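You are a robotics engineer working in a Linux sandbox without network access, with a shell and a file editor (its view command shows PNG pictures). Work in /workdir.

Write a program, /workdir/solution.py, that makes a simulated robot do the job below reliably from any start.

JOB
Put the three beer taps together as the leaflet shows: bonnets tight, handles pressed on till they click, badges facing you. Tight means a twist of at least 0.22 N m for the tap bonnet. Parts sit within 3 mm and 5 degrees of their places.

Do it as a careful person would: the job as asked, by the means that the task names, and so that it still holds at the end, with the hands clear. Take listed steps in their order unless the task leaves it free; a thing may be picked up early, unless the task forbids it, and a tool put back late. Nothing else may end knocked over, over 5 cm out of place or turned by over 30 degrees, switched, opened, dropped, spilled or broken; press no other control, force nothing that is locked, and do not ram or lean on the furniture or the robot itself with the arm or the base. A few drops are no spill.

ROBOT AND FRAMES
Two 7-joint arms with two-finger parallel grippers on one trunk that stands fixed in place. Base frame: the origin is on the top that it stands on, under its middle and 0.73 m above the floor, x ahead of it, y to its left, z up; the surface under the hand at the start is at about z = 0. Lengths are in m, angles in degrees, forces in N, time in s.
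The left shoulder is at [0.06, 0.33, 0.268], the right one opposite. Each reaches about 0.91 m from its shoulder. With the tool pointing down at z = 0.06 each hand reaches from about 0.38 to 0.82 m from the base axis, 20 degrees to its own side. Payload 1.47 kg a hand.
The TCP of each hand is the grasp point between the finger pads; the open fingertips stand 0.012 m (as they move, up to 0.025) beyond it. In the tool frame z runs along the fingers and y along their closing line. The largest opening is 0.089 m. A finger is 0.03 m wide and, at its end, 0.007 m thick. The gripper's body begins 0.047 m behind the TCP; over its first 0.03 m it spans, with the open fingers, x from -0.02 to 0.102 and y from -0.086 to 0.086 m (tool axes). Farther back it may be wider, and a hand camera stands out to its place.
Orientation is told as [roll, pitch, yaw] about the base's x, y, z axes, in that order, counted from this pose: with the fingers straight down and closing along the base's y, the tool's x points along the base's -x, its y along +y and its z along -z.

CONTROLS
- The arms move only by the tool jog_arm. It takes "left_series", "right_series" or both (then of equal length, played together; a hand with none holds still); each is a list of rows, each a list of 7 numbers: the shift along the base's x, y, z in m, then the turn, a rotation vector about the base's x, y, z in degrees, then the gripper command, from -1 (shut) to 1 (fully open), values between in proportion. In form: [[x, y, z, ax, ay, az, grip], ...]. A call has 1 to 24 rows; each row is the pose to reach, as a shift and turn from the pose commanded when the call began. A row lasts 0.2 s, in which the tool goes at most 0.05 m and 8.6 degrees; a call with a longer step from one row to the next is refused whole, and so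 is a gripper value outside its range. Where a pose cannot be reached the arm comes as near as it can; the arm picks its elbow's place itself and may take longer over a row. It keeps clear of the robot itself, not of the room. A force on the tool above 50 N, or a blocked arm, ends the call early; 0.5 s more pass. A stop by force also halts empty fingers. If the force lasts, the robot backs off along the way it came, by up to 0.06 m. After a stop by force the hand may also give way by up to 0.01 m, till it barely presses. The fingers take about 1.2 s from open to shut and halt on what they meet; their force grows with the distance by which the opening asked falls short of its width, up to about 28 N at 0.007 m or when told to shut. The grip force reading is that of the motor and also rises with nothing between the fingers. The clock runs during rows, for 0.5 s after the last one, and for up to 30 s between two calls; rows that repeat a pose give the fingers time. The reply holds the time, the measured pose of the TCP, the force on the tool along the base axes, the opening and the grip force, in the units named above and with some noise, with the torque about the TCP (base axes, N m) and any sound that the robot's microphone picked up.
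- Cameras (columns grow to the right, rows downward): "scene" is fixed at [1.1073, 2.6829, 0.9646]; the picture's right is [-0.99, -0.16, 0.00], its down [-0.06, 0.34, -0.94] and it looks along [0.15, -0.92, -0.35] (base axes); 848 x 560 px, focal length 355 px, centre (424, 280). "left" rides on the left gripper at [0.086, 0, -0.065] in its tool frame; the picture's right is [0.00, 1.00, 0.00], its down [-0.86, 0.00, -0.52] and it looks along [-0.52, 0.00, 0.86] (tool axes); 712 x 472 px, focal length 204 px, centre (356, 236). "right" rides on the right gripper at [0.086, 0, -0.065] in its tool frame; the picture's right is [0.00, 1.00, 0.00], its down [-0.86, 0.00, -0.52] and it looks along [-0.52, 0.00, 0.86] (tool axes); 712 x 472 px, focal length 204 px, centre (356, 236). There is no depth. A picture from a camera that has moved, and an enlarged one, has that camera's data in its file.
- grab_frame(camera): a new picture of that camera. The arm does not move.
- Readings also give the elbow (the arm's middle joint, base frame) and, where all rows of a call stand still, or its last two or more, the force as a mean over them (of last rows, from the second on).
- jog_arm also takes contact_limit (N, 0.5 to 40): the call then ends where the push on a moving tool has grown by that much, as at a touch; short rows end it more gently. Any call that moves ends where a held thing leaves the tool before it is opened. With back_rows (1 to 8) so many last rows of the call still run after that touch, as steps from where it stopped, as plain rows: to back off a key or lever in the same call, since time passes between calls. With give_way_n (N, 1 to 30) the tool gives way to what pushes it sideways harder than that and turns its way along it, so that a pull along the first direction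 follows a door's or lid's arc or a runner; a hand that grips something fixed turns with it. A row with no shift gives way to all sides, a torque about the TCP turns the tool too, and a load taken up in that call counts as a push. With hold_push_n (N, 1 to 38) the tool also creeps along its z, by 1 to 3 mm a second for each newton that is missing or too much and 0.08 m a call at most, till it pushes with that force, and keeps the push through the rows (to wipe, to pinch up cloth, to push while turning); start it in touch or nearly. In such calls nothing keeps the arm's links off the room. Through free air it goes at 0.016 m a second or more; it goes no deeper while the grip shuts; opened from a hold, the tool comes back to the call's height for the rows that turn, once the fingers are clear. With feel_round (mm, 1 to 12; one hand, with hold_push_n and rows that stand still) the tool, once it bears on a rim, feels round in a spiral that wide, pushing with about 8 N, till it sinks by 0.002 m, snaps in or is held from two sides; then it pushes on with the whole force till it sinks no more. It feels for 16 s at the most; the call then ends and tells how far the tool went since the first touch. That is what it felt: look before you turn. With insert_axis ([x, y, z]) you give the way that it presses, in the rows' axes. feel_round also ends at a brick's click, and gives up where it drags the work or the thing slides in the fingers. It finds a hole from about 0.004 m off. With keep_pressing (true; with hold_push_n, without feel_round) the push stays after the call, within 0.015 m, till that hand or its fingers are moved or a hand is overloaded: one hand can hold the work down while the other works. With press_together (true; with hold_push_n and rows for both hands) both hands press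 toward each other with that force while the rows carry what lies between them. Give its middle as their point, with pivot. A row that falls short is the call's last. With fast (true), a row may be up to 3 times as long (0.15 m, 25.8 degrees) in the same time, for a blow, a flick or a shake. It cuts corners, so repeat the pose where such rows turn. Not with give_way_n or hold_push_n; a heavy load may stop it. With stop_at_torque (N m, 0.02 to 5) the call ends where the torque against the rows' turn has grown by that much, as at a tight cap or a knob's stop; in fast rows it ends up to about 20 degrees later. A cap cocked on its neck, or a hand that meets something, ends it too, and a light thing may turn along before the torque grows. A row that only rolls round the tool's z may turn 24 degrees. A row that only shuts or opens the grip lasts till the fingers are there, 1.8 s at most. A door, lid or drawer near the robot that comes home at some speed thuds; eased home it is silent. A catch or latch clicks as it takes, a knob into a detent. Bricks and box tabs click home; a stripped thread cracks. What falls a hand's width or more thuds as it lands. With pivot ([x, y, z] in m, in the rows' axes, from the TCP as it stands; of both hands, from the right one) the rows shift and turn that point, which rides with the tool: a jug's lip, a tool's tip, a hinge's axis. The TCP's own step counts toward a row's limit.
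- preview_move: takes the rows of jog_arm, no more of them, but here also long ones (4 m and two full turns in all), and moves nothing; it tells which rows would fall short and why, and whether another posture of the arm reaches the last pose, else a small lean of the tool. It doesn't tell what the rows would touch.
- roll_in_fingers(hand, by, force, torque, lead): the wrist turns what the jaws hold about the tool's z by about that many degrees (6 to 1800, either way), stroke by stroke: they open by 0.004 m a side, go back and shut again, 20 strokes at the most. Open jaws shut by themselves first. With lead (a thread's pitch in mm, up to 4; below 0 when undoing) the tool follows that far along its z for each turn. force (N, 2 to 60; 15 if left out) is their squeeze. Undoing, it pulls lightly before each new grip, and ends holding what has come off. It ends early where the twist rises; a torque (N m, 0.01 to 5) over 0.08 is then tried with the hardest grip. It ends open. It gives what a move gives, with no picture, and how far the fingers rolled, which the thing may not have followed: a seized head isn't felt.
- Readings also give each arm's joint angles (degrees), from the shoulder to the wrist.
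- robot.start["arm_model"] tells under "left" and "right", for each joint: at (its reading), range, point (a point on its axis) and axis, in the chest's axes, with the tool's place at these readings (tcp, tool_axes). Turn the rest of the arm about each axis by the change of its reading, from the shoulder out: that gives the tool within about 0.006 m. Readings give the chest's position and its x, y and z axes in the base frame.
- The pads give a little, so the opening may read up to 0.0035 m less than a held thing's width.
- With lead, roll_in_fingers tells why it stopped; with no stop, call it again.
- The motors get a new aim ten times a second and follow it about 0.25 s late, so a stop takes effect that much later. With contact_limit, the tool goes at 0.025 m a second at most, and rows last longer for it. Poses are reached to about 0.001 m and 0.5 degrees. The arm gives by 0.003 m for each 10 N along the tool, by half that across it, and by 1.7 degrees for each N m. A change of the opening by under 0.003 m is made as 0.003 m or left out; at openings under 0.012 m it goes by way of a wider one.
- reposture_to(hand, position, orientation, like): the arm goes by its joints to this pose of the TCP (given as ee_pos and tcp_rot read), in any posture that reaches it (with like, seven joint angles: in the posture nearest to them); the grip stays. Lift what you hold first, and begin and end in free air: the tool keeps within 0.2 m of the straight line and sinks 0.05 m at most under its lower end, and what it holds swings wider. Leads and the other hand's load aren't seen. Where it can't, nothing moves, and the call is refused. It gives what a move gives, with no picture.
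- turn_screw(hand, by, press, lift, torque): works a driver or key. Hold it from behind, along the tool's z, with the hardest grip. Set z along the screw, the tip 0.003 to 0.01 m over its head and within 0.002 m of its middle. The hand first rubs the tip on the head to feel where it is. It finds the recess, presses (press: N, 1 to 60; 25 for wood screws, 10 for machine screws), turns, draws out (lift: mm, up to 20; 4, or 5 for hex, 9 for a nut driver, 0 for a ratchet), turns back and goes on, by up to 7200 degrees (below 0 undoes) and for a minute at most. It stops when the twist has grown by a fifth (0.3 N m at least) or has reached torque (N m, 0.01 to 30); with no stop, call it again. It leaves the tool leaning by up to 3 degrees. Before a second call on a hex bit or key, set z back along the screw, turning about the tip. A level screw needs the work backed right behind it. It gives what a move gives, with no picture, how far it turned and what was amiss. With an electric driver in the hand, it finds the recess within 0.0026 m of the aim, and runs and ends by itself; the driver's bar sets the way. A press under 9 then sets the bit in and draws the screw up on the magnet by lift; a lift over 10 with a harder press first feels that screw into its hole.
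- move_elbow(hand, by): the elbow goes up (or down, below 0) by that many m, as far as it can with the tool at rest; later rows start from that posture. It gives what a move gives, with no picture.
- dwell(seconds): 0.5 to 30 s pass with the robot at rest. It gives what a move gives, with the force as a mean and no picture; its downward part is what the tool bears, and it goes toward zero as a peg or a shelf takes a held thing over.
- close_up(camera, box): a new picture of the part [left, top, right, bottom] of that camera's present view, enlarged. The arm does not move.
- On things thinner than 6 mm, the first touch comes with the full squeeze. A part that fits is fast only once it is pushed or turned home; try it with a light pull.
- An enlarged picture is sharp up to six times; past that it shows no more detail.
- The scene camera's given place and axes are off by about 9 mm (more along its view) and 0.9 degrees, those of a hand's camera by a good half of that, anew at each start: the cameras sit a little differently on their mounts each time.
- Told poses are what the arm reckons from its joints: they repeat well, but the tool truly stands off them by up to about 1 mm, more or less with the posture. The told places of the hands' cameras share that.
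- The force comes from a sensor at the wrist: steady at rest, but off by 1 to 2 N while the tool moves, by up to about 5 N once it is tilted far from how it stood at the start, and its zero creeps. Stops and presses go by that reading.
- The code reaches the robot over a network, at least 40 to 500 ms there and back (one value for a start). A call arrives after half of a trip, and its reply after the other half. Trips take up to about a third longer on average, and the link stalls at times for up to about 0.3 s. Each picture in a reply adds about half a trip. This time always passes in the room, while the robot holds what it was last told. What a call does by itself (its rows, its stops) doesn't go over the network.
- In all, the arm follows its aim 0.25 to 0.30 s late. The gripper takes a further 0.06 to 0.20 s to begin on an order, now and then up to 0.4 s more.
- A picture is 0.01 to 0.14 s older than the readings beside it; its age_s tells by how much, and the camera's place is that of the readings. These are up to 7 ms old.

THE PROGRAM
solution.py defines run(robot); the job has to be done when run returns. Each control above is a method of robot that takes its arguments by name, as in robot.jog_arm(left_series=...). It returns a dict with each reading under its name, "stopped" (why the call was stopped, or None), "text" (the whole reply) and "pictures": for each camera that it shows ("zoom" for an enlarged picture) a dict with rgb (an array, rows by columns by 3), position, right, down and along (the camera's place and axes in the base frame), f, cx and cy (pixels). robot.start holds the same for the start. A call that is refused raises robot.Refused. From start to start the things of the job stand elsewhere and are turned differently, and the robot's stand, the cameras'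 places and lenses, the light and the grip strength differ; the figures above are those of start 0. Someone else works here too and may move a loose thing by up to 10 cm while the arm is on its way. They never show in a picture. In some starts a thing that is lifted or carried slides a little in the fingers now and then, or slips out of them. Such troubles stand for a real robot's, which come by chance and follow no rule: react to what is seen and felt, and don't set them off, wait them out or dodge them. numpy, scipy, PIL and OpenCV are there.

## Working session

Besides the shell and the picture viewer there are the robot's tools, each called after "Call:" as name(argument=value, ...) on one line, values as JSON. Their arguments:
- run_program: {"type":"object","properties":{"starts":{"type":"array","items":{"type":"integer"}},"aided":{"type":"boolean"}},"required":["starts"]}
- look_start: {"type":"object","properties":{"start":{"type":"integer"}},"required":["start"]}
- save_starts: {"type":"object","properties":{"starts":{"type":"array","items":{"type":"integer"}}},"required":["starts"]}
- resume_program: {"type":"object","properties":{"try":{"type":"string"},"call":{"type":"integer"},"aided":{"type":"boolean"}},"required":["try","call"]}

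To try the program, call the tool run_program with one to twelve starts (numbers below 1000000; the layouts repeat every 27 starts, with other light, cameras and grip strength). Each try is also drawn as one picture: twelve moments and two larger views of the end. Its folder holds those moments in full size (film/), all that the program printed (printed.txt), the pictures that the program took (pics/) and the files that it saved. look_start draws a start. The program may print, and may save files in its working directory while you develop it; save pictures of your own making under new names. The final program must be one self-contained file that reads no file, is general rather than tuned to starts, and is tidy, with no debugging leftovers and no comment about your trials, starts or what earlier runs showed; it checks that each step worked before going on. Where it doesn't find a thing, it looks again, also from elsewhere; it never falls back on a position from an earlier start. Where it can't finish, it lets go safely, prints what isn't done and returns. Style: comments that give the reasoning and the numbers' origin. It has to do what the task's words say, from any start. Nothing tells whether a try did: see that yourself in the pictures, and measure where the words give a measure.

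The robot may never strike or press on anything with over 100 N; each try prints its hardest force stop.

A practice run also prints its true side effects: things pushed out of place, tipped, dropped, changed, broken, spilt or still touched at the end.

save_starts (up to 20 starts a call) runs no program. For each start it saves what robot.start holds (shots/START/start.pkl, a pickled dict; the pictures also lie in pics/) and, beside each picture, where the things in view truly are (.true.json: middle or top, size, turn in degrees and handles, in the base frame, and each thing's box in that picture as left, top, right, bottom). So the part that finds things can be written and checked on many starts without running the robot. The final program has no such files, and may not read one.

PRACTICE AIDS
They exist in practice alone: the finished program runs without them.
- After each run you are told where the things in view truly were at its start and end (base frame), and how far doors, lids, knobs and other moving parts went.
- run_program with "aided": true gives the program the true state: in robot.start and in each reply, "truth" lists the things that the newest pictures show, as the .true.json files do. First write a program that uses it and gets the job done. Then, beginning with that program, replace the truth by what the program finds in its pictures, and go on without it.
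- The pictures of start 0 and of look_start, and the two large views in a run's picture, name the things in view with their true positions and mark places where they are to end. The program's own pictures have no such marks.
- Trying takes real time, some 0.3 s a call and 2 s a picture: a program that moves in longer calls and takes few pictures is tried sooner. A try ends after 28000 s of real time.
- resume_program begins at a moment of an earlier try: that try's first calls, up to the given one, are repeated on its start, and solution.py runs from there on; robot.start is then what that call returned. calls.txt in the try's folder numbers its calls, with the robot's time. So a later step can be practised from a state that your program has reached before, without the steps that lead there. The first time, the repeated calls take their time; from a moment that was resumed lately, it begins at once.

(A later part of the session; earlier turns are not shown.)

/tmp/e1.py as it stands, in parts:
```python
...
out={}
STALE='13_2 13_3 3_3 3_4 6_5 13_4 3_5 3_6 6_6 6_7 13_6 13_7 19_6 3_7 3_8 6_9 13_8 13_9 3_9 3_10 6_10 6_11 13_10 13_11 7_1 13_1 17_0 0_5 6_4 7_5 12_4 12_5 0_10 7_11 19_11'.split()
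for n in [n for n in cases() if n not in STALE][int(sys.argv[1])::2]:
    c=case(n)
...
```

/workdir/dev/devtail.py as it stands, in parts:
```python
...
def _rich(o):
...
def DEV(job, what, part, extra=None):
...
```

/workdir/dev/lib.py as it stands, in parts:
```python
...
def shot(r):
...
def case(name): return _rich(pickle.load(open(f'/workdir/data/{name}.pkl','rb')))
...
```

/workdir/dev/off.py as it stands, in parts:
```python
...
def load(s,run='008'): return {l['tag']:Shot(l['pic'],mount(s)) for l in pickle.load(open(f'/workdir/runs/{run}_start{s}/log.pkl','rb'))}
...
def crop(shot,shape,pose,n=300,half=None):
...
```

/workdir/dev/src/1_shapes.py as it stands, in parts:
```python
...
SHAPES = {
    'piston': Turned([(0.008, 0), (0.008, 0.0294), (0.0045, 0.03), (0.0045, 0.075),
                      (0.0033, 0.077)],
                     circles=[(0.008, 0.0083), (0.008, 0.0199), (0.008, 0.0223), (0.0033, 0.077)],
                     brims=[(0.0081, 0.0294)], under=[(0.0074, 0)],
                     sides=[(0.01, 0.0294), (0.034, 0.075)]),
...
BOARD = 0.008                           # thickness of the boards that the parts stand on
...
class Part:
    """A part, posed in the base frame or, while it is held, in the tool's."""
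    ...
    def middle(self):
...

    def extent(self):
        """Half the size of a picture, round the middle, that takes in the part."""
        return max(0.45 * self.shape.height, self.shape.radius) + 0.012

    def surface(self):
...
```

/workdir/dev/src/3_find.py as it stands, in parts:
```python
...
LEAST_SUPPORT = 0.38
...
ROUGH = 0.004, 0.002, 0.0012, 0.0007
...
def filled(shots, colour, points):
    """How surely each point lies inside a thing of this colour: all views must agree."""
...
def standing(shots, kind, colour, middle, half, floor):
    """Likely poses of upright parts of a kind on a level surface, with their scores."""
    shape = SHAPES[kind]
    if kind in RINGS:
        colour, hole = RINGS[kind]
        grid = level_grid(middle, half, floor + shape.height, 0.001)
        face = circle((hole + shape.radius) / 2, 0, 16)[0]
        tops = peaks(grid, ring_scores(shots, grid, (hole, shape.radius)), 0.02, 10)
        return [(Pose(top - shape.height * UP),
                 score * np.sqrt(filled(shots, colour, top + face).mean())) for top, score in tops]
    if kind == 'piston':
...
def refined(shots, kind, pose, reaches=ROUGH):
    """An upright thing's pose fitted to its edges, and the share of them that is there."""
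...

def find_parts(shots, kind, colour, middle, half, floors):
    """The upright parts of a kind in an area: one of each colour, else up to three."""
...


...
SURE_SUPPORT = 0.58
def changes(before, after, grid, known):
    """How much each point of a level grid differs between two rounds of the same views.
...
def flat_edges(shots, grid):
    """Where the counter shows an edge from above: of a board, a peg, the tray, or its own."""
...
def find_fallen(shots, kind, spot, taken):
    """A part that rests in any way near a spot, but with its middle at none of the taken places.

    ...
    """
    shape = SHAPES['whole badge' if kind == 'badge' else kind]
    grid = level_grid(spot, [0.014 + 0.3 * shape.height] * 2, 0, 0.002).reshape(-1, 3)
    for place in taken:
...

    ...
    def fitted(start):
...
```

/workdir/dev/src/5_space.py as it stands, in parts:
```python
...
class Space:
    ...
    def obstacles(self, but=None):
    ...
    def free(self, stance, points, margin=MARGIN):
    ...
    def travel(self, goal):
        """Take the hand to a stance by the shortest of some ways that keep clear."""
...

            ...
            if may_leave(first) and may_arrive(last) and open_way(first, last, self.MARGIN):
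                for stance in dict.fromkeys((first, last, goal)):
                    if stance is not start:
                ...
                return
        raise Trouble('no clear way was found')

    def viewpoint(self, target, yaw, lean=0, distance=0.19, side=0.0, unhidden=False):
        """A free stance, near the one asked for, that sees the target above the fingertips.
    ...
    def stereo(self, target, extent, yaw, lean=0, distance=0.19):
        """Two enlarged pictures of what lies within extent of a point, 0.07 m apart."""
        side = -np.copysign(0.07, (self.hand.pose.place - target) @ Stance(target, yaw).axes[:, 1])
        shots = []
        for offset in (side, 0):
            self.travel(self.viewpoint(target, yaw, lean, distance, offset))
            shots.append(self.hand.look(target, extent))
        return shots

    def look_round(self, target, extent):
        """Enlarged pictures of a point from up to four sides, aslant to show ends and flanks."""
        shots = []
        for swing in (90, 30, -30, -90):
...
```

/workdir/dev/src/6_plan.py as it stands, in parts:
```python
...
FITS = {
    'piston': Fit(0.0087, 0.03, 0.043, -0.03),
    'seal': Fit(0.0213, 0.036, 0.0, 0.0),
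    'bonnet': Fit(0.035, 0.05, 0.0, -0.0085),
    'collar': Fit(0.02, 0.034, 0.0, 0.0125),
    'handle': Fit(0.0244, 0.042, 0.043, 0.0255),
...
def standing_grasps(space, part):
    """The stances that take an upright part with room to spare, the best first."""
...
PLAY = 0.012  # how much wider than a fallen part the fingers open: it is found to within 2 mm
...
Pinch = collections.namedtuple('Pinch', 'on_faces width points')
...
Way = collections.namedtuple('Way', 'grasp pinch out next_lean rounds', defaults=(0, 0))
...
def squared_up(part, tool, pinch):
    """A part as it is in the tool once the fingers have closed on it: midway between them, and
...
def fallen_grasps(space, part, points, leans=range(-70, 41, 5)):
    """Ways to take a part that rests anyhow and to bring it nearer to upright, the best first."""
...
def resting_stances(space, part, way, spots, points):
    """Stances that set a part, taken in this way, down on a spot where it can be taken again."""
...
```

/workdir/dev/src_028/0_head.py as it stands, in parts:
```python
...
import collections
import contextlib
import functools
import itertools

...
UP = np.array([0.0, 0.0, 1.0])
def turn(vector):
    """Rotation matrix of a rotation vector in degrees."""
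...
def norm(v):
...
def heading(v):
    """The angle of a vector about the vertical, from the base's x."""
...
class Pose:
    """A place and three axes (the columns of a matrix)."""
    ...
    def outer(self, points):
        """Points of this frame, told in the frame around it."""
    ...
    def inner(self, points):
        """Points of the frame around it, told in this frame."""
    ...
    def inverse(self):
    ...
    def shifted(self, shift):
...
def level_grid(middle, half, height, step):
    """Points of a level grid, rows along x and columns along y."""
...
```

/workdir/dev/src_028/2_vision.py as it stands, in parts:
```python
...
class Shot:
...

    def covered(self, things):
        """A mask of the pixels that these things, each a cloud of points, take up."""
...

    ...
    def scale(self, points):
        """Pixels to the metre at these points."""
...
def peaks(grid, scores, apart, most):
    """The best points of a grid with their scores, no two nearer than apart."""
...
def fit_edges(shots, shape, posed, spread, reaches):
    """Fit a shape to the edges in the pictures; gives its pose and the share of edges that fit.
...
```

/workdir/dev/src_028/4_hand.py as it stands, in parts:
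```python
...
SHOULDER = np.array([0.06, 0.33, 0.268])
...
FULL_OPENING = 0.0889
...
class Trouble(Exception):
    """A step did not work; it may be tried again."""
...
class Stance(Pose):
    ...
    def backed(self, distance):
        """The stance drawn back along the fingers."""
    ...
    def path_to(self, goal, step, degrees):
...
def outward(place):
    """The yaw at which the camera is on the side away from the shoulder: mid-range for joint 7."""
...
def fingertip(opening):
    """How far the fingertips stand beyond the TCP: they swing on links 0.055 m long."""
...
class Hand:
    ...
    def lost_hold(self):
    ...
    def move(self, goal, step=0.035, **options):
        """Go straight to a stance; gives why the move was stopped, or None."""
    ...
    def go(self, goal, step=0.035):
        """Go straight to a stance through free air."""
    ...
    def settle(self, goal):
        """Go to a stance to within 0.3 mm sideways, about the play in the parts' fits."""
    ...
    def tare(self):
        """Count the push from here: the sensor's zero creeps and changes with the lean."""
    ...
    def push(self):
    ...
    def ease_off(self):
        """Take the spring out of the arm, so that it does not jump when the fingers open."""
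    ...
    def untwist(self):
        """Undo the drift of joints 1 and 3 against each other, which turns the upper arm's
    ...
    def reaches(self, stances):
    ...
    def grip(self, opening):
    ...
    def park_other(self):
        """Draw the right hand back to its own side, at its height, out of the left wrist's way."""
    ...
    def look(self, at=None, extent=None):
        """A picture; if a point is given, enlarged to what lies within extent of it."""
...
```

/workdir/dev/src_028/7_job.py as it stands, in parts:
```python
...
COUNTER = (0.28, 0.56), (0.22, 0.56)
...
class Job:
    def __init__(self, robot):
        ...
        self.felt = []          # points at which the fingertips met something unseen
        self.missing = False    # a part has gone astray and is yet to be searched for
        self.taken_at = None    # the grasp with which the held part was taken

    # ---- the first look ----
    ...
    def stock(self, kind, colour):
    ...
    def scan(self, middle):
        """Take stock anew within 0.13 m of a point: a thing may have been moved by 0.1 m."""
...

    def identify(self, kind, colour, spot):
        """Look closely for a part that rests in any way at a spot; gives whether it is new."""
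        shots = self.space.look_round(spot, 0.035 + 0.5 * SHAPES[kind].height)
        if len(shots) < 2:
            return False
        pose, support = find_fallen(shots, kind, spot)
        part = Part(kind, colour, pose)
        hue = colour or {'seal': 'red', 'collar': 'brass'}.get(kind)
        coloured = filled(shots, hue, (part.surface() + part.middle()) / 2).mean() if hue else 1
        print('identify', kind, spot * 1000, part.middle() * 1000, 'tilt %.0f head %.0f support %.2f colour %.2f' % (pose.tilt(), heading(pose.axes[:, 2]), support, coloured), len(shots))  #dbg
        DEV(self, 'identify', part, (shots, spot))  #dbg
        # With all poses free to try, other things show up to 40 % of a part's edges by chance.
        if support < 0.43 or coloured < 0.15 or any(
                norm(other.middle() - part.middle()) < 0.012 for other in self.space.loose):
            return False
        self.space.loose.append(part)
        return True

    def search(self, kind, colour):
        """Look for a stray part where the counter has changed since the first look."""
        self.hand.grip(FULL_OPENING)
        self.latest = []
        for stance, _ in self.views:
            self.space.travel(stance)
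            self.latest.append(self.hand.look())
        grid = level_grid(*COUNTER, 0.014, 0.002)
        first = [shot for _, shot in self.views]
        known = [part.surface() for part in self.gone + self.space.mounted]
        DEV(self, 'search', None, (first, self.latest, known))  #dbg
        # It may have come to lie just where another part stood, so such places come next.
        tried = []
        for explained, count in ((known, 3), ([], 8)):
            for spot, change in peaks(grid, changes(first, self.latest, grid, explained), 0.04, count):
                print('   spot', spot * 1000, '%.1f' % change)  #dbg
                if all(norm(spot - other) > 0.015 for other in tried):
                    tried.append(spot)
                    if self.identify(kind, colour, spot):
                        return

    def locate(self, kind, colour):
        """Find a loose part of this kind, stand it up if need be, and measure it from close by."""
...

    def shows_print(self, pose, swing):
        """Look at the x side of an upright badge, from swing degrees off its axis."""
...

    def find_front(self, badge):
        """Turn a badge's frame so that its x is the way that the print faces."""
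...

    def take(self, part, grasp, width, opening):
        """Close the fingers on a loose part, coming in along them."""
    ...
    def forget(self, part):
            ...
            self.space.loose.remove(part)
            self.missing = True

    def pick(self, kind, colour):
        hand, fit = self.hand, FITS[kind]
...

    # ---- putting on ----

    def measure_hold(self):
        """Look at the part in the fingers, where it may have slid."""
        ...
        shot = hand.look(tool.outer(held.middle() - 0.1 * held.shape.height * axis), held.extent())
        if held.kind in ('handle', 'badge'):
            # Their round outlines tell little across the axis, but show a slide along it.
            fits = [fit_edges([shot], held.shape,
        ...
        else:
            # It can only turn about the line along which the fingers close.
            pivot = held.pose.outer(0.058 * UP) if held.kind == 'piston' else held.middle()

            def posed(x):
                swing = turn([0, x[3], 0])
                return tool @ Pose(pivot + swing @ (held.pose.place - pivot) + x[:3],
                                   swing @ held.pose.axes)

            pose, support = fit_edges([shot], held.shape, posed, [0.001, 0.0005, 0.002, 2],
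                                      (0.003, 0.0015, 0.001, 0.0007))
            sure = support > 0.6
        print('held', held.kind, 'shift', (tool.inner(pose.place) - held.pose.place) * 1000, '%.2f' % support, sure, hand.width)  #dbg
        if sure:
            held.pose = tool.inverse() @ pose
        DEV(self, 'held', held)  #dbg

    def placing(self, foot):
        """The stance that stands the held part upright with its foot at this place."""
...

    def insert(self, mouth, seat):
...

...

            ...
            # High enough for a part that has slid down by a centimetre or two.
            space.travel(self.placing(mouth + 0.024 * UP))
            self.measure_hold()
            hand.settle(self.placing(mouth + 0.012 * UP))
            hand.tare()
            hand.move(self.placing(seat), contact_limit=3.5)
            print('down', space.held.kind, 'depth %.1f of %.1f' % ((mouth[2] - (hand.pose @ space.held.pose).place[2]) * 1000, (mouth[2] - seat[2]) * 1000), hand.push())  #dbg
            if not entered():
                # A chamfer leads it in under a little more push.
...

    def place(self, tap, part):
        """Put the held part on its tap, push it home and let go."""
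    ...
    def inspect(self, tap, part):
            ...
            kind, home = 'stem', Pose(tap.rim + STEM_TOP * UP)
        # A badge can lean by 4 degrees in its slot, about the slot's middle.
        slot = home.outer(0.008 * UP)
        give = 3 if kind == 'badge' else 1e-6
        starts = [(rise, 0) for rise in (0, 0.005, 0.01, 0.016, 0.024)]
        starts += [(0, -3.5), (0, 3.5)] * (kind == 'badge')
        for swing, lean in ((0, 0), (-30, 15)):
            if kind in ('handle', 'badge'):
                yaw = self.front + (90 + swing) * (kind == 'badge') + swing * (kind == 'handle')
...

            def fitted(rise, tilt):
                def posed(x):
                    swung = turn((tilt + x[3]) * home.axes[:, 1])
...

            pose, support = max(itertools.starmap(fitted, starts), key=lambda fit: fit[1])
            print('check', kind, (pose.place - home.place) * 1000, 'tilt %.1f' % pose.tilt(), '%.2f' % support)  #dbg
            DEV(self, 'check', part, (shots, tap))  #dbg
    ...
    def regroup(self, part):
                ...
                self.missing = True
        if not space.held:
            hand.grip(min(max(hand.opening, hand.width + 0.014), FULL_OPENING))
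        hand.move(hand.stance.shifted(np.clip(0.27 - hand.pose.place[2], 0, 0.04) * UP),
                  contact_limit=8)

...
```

```bash
cat /tmp/o0 /tmp/o1 | awk '{for(i=1;i<=NF;i++){if($i=="err")e=$(i+1); if($i=="sup")s=$(i+1)}; if(e>2||s<0.62)print}'; cat /tmp/o0 /tmp/o1 | awk '{t+=$NF} END{print t/NR}'
```

```text
2_4 bonnet [0.24, 0.701, 0.033] 87 | err 2.1 tilt 131 sup 0.37 4 7s
4_0 piston [0.318, 0.609, 0.008] 90 | err 1.0 tilt 91 sup 0.61 4 7s
4_4 bonnet [0.321, 0.439, 0.011] 180 | err 0.1 tilt 178 sup 0.61 4 2s
4_10 badge [0.322, 0.64, 0.013] 93 | err 1.3 tilt 91 sup 0.49 4 59s
7_6 collar [0.452, 0.892, 0.01] 90 | err 2.1 tilt 90 sup 0.84 4 2s
7_10 badge [0.245, 1.109, 0.004] 90 | err 8.9 tilt 93 sup 0.61 2 3s
17_11 badge [0.291, 0.562, 0.019] 90 | err 0.4 tilt 90 sup 0.61 4 8s
1_1 piston [0.27, 0.451, 0.016] 90 | err 16.8 tilt 90 sup 0.80 4 7s
1_11 badge [0.359, 0.638, 0.048] 0 | err 1.0 tilt 1 sup 0.57 4 64s
3_0 piston [0.284, 0.422, 0.068] 0 | err 13.4 tilt 0 sup 0.66 4 6s
3_2 seal [0.174, 0.74, 0.01] 180 | err 1.1 tilt 1 sup 0.51 4 4s
7_9 handle [0.296, 0.847, 0.015] 94 | err 2.1 tilt 94 sup 0.88 4 6s
17_4 bonnet [0.25, 0.612, 0.026] 180 | err 0.8 tilt 179 sup 0.61 4 2s
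17_10 badge [0.347, 0.479, 0.011] 97 | err 3.1 tilt 93 sup 0.43 4 59s
9.52273
```

```bash
cd /workdir; cat > /tmp/v1.py <<'E'
exec(open('/workdir/dev/lib.py').read())
F={}
for i in (0,1): F.update(pickle.load(open(f'/tmp/fit{i}.pkl','rb')))
rows=[]
for n in sys.argv[1:]:
    c=case(n); S=[shot(r) for r in c['close']]; pose=_rich(F[n][0]); sh=SHAPES['whole badge' if c['kind']=='badge' else c['kind']]
    ims=[crop(s,sh,pose,280) for s in S]; ims+=[ims[0]*0]*(4-len(ims)); rows.append(np.hstack(ims))
cv2.imwrite('/tmp/v1.png',np.vstack(rows)[...,::-1])
E
python3 /tmp/v1.py 1_1 2_4 4_10 17_10 7_10
```

```text
(no output)
```

View /tmp/v1.png

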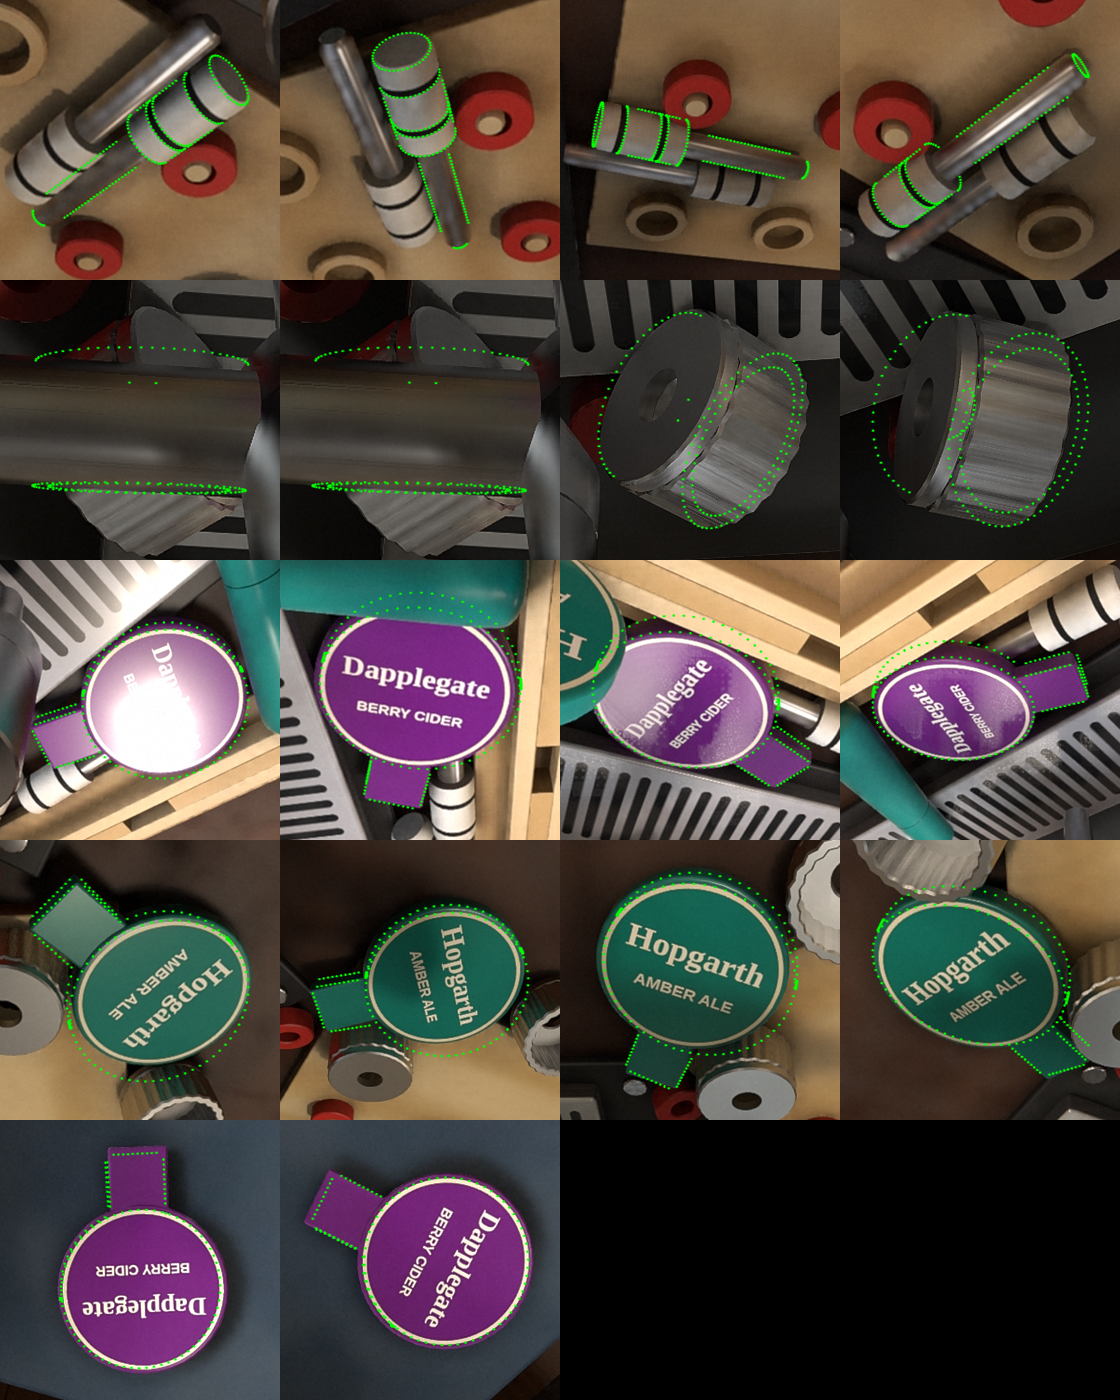

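```bash
cd /workdir/dev/src; python3 - <<'E'
s=open('2_vision.py').read()
s=s.replace('''    def covered(self, things):''','''    def without_lines(self, pixels):
        """A copy in which light lines thinner than this are wiped out."""
        plain, size = copy.copy(self), 2 * int(pixels / 2) + 1
        brush = cv2.getStructuringElement(cv2.MORPH_ELLIPSE, (size, size))
        plain.soft = cv2.morphologyEx(self.soft, cv2.MORPH_OPEN, brush)
        return plain

    def covered(self, things):''')
open('2_vision.py','w').write(s)
s=open('0_head.py').read()
s=s.replace("import contextlib\n","import contextlib\nimport copy\n")
open('0_head.py','w').write(s)
s=open('3_find.py').read()
s=s.replace('''    shape = SHAPES['whole badge' if kind == 'badge' else kind]
    grid = level_grid(spot''','''    shape = SHAPES[kind]
    if kind == 'badge':
        # The white ring of its print, 1.5 mm wide, would be taken for its outline.
        shape = SHAPES['whole badge']
        shots = [shot.without_lines(0.0028 * shot.scale(spot)) for shot in shots]
    grid = level_grid(spot''')
open('3_find.py','w').write(s)
E
cd /workdir; cat > /tmp/e2.py <<'E'
s=open('/tmp/e1.py').read().replace("if n not in STALE]","if n in sys.argv[2:]]").replace("out={}","out=pickle.load(open(f'/tmp/fit{sys.argv[1]}.pkl','rb'))\nfor n in sys.argv[2:]: out.pop(n,None)")
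exec(s)
E
C="0_11 1_10 1_11 2_10 4_10 7_10 12_10 17_10 17_11 19_10"; (OMP_NUM_THREADS=1 python3 /tmp/e2.py 0 $C & OMP_NUM_THREADS=1 python3 /tmp/e2.py 1 $C; wait); python3 /tmp/v1.py 4_10 17_10 0_11 12_10
```

```text
1_10 badge [0.335, 0.536, 0.02] 107 | err 1.4 tilt 106 sup 0.75 4 8s
2_10 badge [0.398, 0.643, 0.017] 106 | err 1.2 tilt 105 sup 0.74 4 55s
7_10 badge [0.245, 1.109, 0.004] 90 | err 2.3 tilt 88 sup 0.85 2 3s
0_11 badge [0.128, 0.765, 0.028] 130 | err 1.1 tilt 129 sup 0.61 4 67s
17_10 badge [0.347, 0.479, 0.011] 97 | err 0.2 tilt 97 sup 0.73 4 7s
19_10 badge [0.36, 0.551, 0.016] 70 | err 0.8 tilt 70 sup 0.70 4 58s
1_11 badge [0.359, 0.638, 0.048] 0 | err 1.0 tilt 1 sup 0.55 4 65s
4_10 badge [0.322, 0.64, 0.013] 93 | err 0.8 tilt 93 sup 0.62 4 8s
12_10 badge [0.32, 0.571, 0.012] 103 | err 1.1 tilt 102 sup 0.78 4 7s
17_11 badge [0.291, 0.562, 0.019] 90 | err 0.4 tilt 90 sup 0.67 4 7s
```

View /tmp/v1.png

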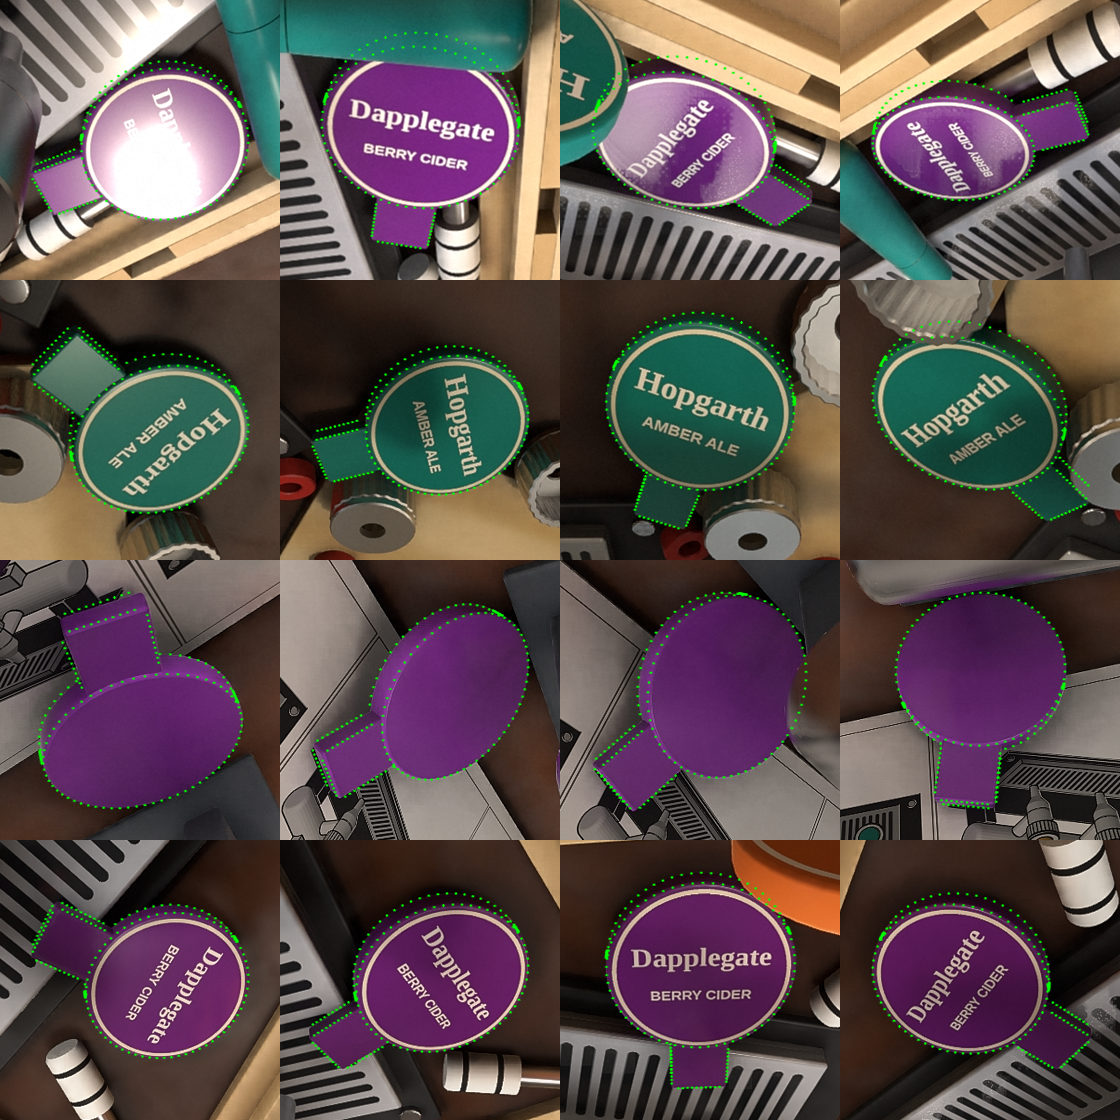

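```bash
cd /workdir/dev/src; python3 - <<'E'
s=open('7_job.py').read()

s=s.replace('''        self.missing = False    # a part has gone astray and is yet to be searched for
''','''        self.missing = False    # a part has gone astray and is yet to be searched for
        self.hints = []         # the places at which to look for it first
''')

a=s.index("    def identify(self"); b=s.index("    def shows_print")
s=s[:a]+'''    def identify(self, kind, colour, spot):
        """Look closely for a part that rests in any way at a spot; gives it and its support."""
        shots = self.space.look_round(spot, 0.035 + 0.5 * SHAPES[kind].height)
        if len(shots) < 2:
            return None, 0.0
        known = [part.middle() for part in self.space.loose if part.kind == kind]
        pose, support = find_fallen(shots, kind, spot, known)
        part = Part(kind, colour, pose)
        hue = colour or {'seal': 'red', 'collar': 'brass'}.get(kind)
        coloured = filled(shots, hue, (part.surface() + part.middle()) / 2).mean() if hue else 1
        print('identify', kind, spot * 1000, part.middle() * 1000, 'tilt %.0f head %.0f support %.2f colour %.2f' % (pose.tilt(), heading(pose.axes[:, 2]), support, coloured), len(shots))  #dbg
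        DEV(self, 'identify', part, (shots, spot))  #dbg
        new = all(norm(other.middle() - part.middle()) > 0.012 for other in self.space.loose)
        return part, support * (new and coloured > 0.15)

    def likely_spots(self):
        """Where a stray part was last known, then where the counter has changed since the start."""
        hints, self.hints = self.hints, []
        yield from hints
        self.hand.grip(FULL_OPENING)
        self.latest = []
        for stance, _ in self.views:
            self.space.travel(stance)
            self.latest.append(self.hand.look())
        grid = level_grid(*COUNTER, 0.014, 0.002)
        first = [shot for _, shot in self.views]
        known = [part.surface() for part in self.gone + self.space.mounted]
        DEV(self, 'search', None, (first, self.latest, known))  #dbg
        # It may have come to lie just where another part stood, so such places come next.
        for explained, count in ((known, 3), ([], 8)):
            for spot, _ in peaks(grid, changes(first, self.latest, grid, explained), 0.04, count):
                print('   spot', spot * 1000, '%.1f' % _)  #dbg
                if all(norm((spot - other)[:2]) > 0.012 for other in hints):
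                    hints.append(spot)
                    yield spot

    def search(self, kind, colour):
        """Look for a stray part till it is found for sure; else take the best that was seen."""
        best, least = None, 0.46
        for spot in self.likely_spots():
            part, support = self.identify(kind, colour, spot)
            if support > least:
                best, least = part, support
            if support > SURE_SUPPORT:
                break
        self.space.loose += [best] * (best is not None)
        self.missing = False

    def locate(self, kind, colour):
        """A loose part of this kind, stood up if need be and measured from close by, or None."""
        areas = [(x, y) for x in (0.28, 0.4) for y in (0.33, 0.87, 0.6)]
        searched, stuck = False, []
        for _ in range(16):
            known = self.stock(kind, colour)
            within_reach = [part for part in known if part not in stuck]
            if self.missing or not (known or searched):
                self.search(kind, colour)
                searched = True
            elif within_reach:
                # A fallen part first; else the furthest, which leaves room for the near ones.
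                part = max(within_reach,
                           key=lambda p: (p.fallen(), norm(p.pose.place[:2] - SHOULDER[:2])))
                if part.fallen() or not standing_grasps(self.space, part):
                    stuck += [part] * (not self.turn_over(part))
                elif self.measure(part):
                    return part
                else:
                    self.gone.append(Part(kind, colour, part.pose))
                    self.scan(part.pose.place)
                    self.missing = len(self.stock(kind, colour)) < len(known)
            elif areas and not known:
                self.scan(areas.pop(0))
        return None

    def measure(self, part):
        """Measure an upright part from the side from which it is taken; False if it has gone."""
        grasp = standing_grasps(self.space, part)[0]
        shots = self.space.stereo(part.middle(), part.extent() + 0.008, grasp.yaw, grasp.lean)
        upright = Pose(part.pose.place, turn(heading(part.pose.axes[:, 0]) * UP))
        pose, support = refined(shots, part.kind, upright)
        if part.kind == 'badge':
            # One that has been knocked leans in its rack.
            pose, support = max([(pose, support + 0.05)] + [
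                leaning(shots, 'badge', upright, tilt) for tilt in (-11, -6, 6, 11)],
                key=lambda fit: fit[1])
        print('located', part.kind, part.colour, pose.place * 1000, 'moved', (pose.place - part.pose.place) * 1000, 'tilt %.0f' % pose.tilt(), '%.2f' % support)  #dbg
        if support < LEAST_SUPPORT or norm(pose.place - part.pose.place) > 0.008:
            return False
        part.pose = pose
        return True

'''+s[b:]

a=s.index("    def take(self, part"); b=s.index("    # ---- putting on")
s=s[:a]+'''    def take(self, part, way, opening):
        """Close the fingers on a loose part."""
        hand, space, grasp = self.hand, self.space, way.grasp
        above = grasp.shifted(way.out)
        hand.grip(opening)
        space.travel(above)
        # Someone may have moved it since it was measured.
        pose, support = fit_edges([hand.look(part.middle(), part.extent())], part.shape,
                                  lambda x: part.pose.shifted([*x, 0]), [0.002] * 2,
                                  (0.003, 0.0015, 0.001))
        print('last look', part.kind, (pose.place - part.pose.place) * 1000, '%.2f' % support)  #dbg
        if support < 0.25 or norm(pose.place - part.pose.place) > 0.004:
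            self.forget(part)
            raise Trouble(f'the {part.kind} is no longer where it was')
        if hand.move(grasp.shifted(0.002 * UP), contact_limit=4):
            print('touch', hand.pose.place - grasp.place, hand.push())  #dbg
            self.felt += [hand.pose.outer([x, y * (opening + 0.007), fingertip(opening)])
                          for x in (-0.012, 0, 0.012) for y in (-0.5, 0.5)]
            hand.go(above, 0.01)
            self.forget(part)
            raise Trouble(f'the fingers met something on their way to the {part.kind}')
        hand.settle(grasp)
        held = squared_up(part, hand.pose, way.pinch)
        # The rubber seal gets less than the full squeeze, so that it stays round.
        hand.grip(way.pinch.width - 0.005 if part.kind == 'seal' else 0)
        print('grip', part.kind, 'yaw %.0f lean %.0f' % (grasp.yaw, grasp.lean), hand.width, way.pinch.width, hand.reply['left_grip_force'], hand.force, hand.reply['left_joint angles'])  #dbg
        if abs(hand.width - way.pinch.width) > 0.003:
            hand.grip(opening)
            hand.go(above, 0.01)
            self.forget(part)
            raise Trouble(f'the fingers did not close on the {part.kind}')
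        space.held = held
        space.loose.remove(part)
        self.gone.append(part)
        self.taken_at, hand.holds = grasp, hand.width

    def forget(self, part):
        """A part that is not as it was thought to be has to be looked for anew."""
        self.space.loose.remove(part)
        self.gone.append(part)
        self.missing, self.hints = True, [part.middle()]

    def pick(self, kind, colour):
        """Take a part of this kind, upright; gives whether there was one to be had."""
        hand, fit = self.hand, FITS[kind]
        hand.grip(fit.opening)
        part = self.locate(kind, colour)
        if part is None:
            return False
        if kind == 'badge':
            self.find_front(part)
        # The fingers come down over its foot, and open as much wider as its top leans aside.
        opening = fit.opening + 2 * part.shape.height * np.sin(np.radians(part.pose.tilt()))
        pinch = Pinch(kind == 'badge', fit.width, np.zeros((1, 3)))
        for grasp in standing_grasps(self.space, part)[:8]:
            # The approach starts where the fingertips are 0.018 m short of the part.
            back = fingertip(fit.width) - grasp.inner(part.surface())[:, 2].min() + 0.018
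            if hand.reaches([grasp.backed(back), grasp]):
                self.take(part, Way(grasp, pinch, -back * grasp.axes[:, 2]), opening)
                # Slowly and straight up, till it is off its peg or out of its ring.
                hand.go(grasp.shifted(0.03 * UP), 0.006)
                return True
        raise Trouble(f'the {kind} cannot be reached')

    def set_down(self, stance):
        """Lower the held part by touch to about this stance, let go, and draw back."""
        hand, space = self.hand, self.space
        space.travel(stance.shifted(0.035 * UP))
        hand.tare()
        hand.move(stance.shifted(-0.004 * UP), contact_limit=3)
        print('set down', (hand.pose.place - stance.place) * 1000, hand.push(), hand.reply['left_joint angles'])  #dbg
        hand.ease_off()
        part = Part(space.held.kind, space.held.colour, hand.pose @ space.held.pose)
        space.held = None
        hand.grip(hand.width + PLAY)
        hand.go(hand.stance.backed(0.05), 0.01)
        return part

    def plain_spots(self):
        """Places on the counter or on a board with no edge nearby, the roomiest first."""
        grid = level_grid((0.3, 0.64), (0.13, 0.38), 0, 0.002)
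        plain = ~flat_edges(self.latest, grid)
        room = 0.002 * cv2.distanceTransform(plain.astype(np.uint8), cv2.DIST_L2, 5)
        return [spot for spot, radius in peaks(grid, room, 0.025, 120) if radius > 0.02]

    def plan_turn(self, part):
        """A way to take a fallen part and the stance at which to set it down, or None."""
        hand, space = self.hand, self.space
        grid = level_grid(*COUNTER, BOARD, 0.003)
        edges = grid[flat_edges([shot for _, shot in self.views], grid)]
        points, spots = np.vstack([space.obstacles(but=part), edges, *self.felt]), self.plain_spots()
        for way in fallen_grasps(space, part, points):
            if hand.reaches([way.grasp.shifted(way.out), way.grasp]):
                for stance in itertools.islice(resting_stances(space, part, way, spots, points), 4):
                    if hand.reaches([stance.shifted(0.035 * UP), stance]):
                        return way, stance
        return None

    def turn_over(self, part):
        """Take a part that has fallen or is hard to get at, and set it down on a plain spot, up to
        a quarter turn nearer upright. Gives whether there was a way to do so."""
        hand = self.hand
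        hand.park_other()
        plan = self.plan_turn(part)
        if plan is None:
            print(f'A {part.kind} lies where the fingers cannot get at it.')
            return False
        way, stance = plan
        print('turn over', part.kind, 'tilt %.0f' % part.pose.tilt(), 'yaw %.0f lean %.0f -> %.0f' % (way.grasp.yaw, way.grasp.lean, way.next_lean), way.rounds, way.pinch.width, way.out, 'to', stance.place * 1000, stance.yaw)  #dbg
        self.take(part, way, way.pinch.width + PLAY)
        try:
            if hand.move(way.grasp.shifted(way.out), contact_limit=10):
                raise Trouble(f'the {part.kind} is caught on something')
            lying = self.set_down(stance)
        except Trouble:
            if hand.lost_hold() or not self.space.held:
                raise
            # It is not held in a way fit to put it on, so it goes back to where it lay.
            hand.move(hand.stance.shifted(0.01 * UP), contact_limit=5)
            hand.move(way.grasp, contact_limit=3)
            lying, self.space.held = part, None
            hand.grip(way.pinch.width + PLAY)
            hand.go(hand.stance.shifted(way.out), 0.01)
        self.space.loose.append(lying)
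        self.forget(lying)
        return True

'''+s[b:]

a=s.index("        if held.kind in ('handle', 'badge'):\n            # Their round"); b=s.index("    def placing")
s=s[:a]+'''        # It can only turn about the line along which the fingers close.
        pivot = held.pose.outer(0.058 * UP) if held.kind == 'piston' else held.middle()

        def posed(x):
            swing = turn([0, x[3], 0])
            return tool @ Pose(pivot + swing @ (held.pose.place - pivot) + x[:3],
                               swing @ held.pose.axes)

        pose, support = fit_edges([shot], held.shape, posed, [0.001, 0.0005, 0.002, 2],
                                  (0.003, 0.0015, 0.001, 0.0007))
        print('held', held.kind, 'shift', (tool.inner(pose.place) - held.pose.place) * 1000, '%.2f' % support, hand.width)  #dbg
        if support > 0.6:
            held.pose = tool.inverse() @ pose

'''+s[b:]
s=s.replace('''            space.travel(self.placing(mouth + 0.024 * UP))
            self.measure_hold()
            hand.settle(self.placing(mouth + 0.012 * UP))
''','''            space.travel(self.placing(mouth + 0.024 * UP))
            # The soft outlines of a handle and a badge tell less than the touch does.
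            if space.held.kind not in ('handle', 'badge'):
                self.measure_hold()
            DEV(self, 'held', space.held)  #dbg
            hand.settle(self.placing(mouth + 0.021 * UP))
''')

s=s.replace('''                    if not space.held:
                        self.pick(kind, part.colour)
''','''                    if not (space.held or self.pick(kind, part.colour)):
                        return False
''')
s=s.replace('''            else:
                self.missing = True
        if not space.held:''','''            else:
                # Just lifted, it mostly drops back to where it stood, which shows as no change.
                stood = self.gone[-1].middle()
                self.missing, self.hints = True, [stood] * (norm((foot - stood)[:2]) < 0.06)
        if not space.held:''')

a=s.index("        # A badge can lean by 4 degrees in its slot"); b=s.index("        for swing, lean in ((0, 0), (-30, 15)):")
s=s[:a]+'''        starts = [(rise, 0) for rise in (0, 0.005, 0.01, 0.016, 0.024)]
        # A badge can lean by 4 degrees in its slot.
        starts += [(0, -3.5), (0, 3.5)] * (kind == 'badge')
'''+s[b:]
a=s.index("\n            def fitted(rise, tilt):"); b=s.index("            print('check', kind")
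s=s[:a]+'''            pose, support = max((leaning(shots, kind, home.shifted(rise * UP), tilt)
                                 for rise, tilt in starts), key=lambda fit: fit[1])
'''+s[b:]
open('7_job.py','w').write(s)

s=open('3_find.py').read()
s=s.replace('''def find_parts(''','''def leaning(shots, kind, pose, tilt):
    """Like refined, but a badge may lean by about tilt, about the middle of its slot."""
    slot = pose.outer(0.008 * UP)

    def posed(x):
        swing = turn((tilt + x[3]) * pose.axes[:, 1] * (kind == 'badge'))
        return Pose(slot + swing @ (pose.place - slot) + x[:3], swing @ pose.axes)

    return fit_edges(shots, SHAPES[kind], posed, [0.002, 0.002, 0.003, 3], ROUGH)


def find_parts(''')
open('3_find.py','w').write(s)

s=open('1_shapes.py').read()
s=s.replace('''    def extent(self):''','''    def fallen(self):
        """Whether it is tilted further than its stand lets it; a badge's rack has much play."""
        return self.pose.tilt() > (15 if self.kind == 'badge' else 6)

    def extent(self):''')
open('1_shapes.py','w').write(s)

s=open('5_space.py').read()
old=s[s.index("        shots = []\n        for swing in (90, 30"):]
s=s.replace(old,'''        shots = []
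        for swing in (90, 30, -30, -90):
            with contextlib.suppress(Trouble):
                stance = self.viewpoint(target, outward(target) + swing, 20, unhidden=True)
                if not shots or norm(stance.place - self.hand.pose.place) > 0.01:
                    self.travel(stance)
                    shots.append(self.hand.look(target, extent))
        return shots
''')
old=s[s.index("                for stance in dict.fromkeys((first, last, goal)):"):s.index("        raise Trouble('no clear way was found')")]
s=s.replace(old,'''                for end in dict.fromkeys((first, last, goal)):
                    # A long turn is made in pieces, between which the arm's posture is put right.
                    for stance in self.hand.stance.path_to(end, 1, 75) if end is not start else ():
                        if self.free(self.hand.stance, points):
                            self.hand.untwist()
                        self.hand.go(stance)
                return
''')
open('5_space.py','w').write(s)
E
cd /workdir; python3 dev/build.py; grep -n "def turn_over" -A32 dev/src/7_job.py | head -5
```

```text
2239 lines
350:    def turn_over(self, part):
351-        """Take a part that has fallen or is hard to get at, and set it down on a plain spot, up to
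352-        a quarter turn nearer upright. Gives whether there was a way to do so."""
353-        hand = self.hand
354-        hand.park_other()
```

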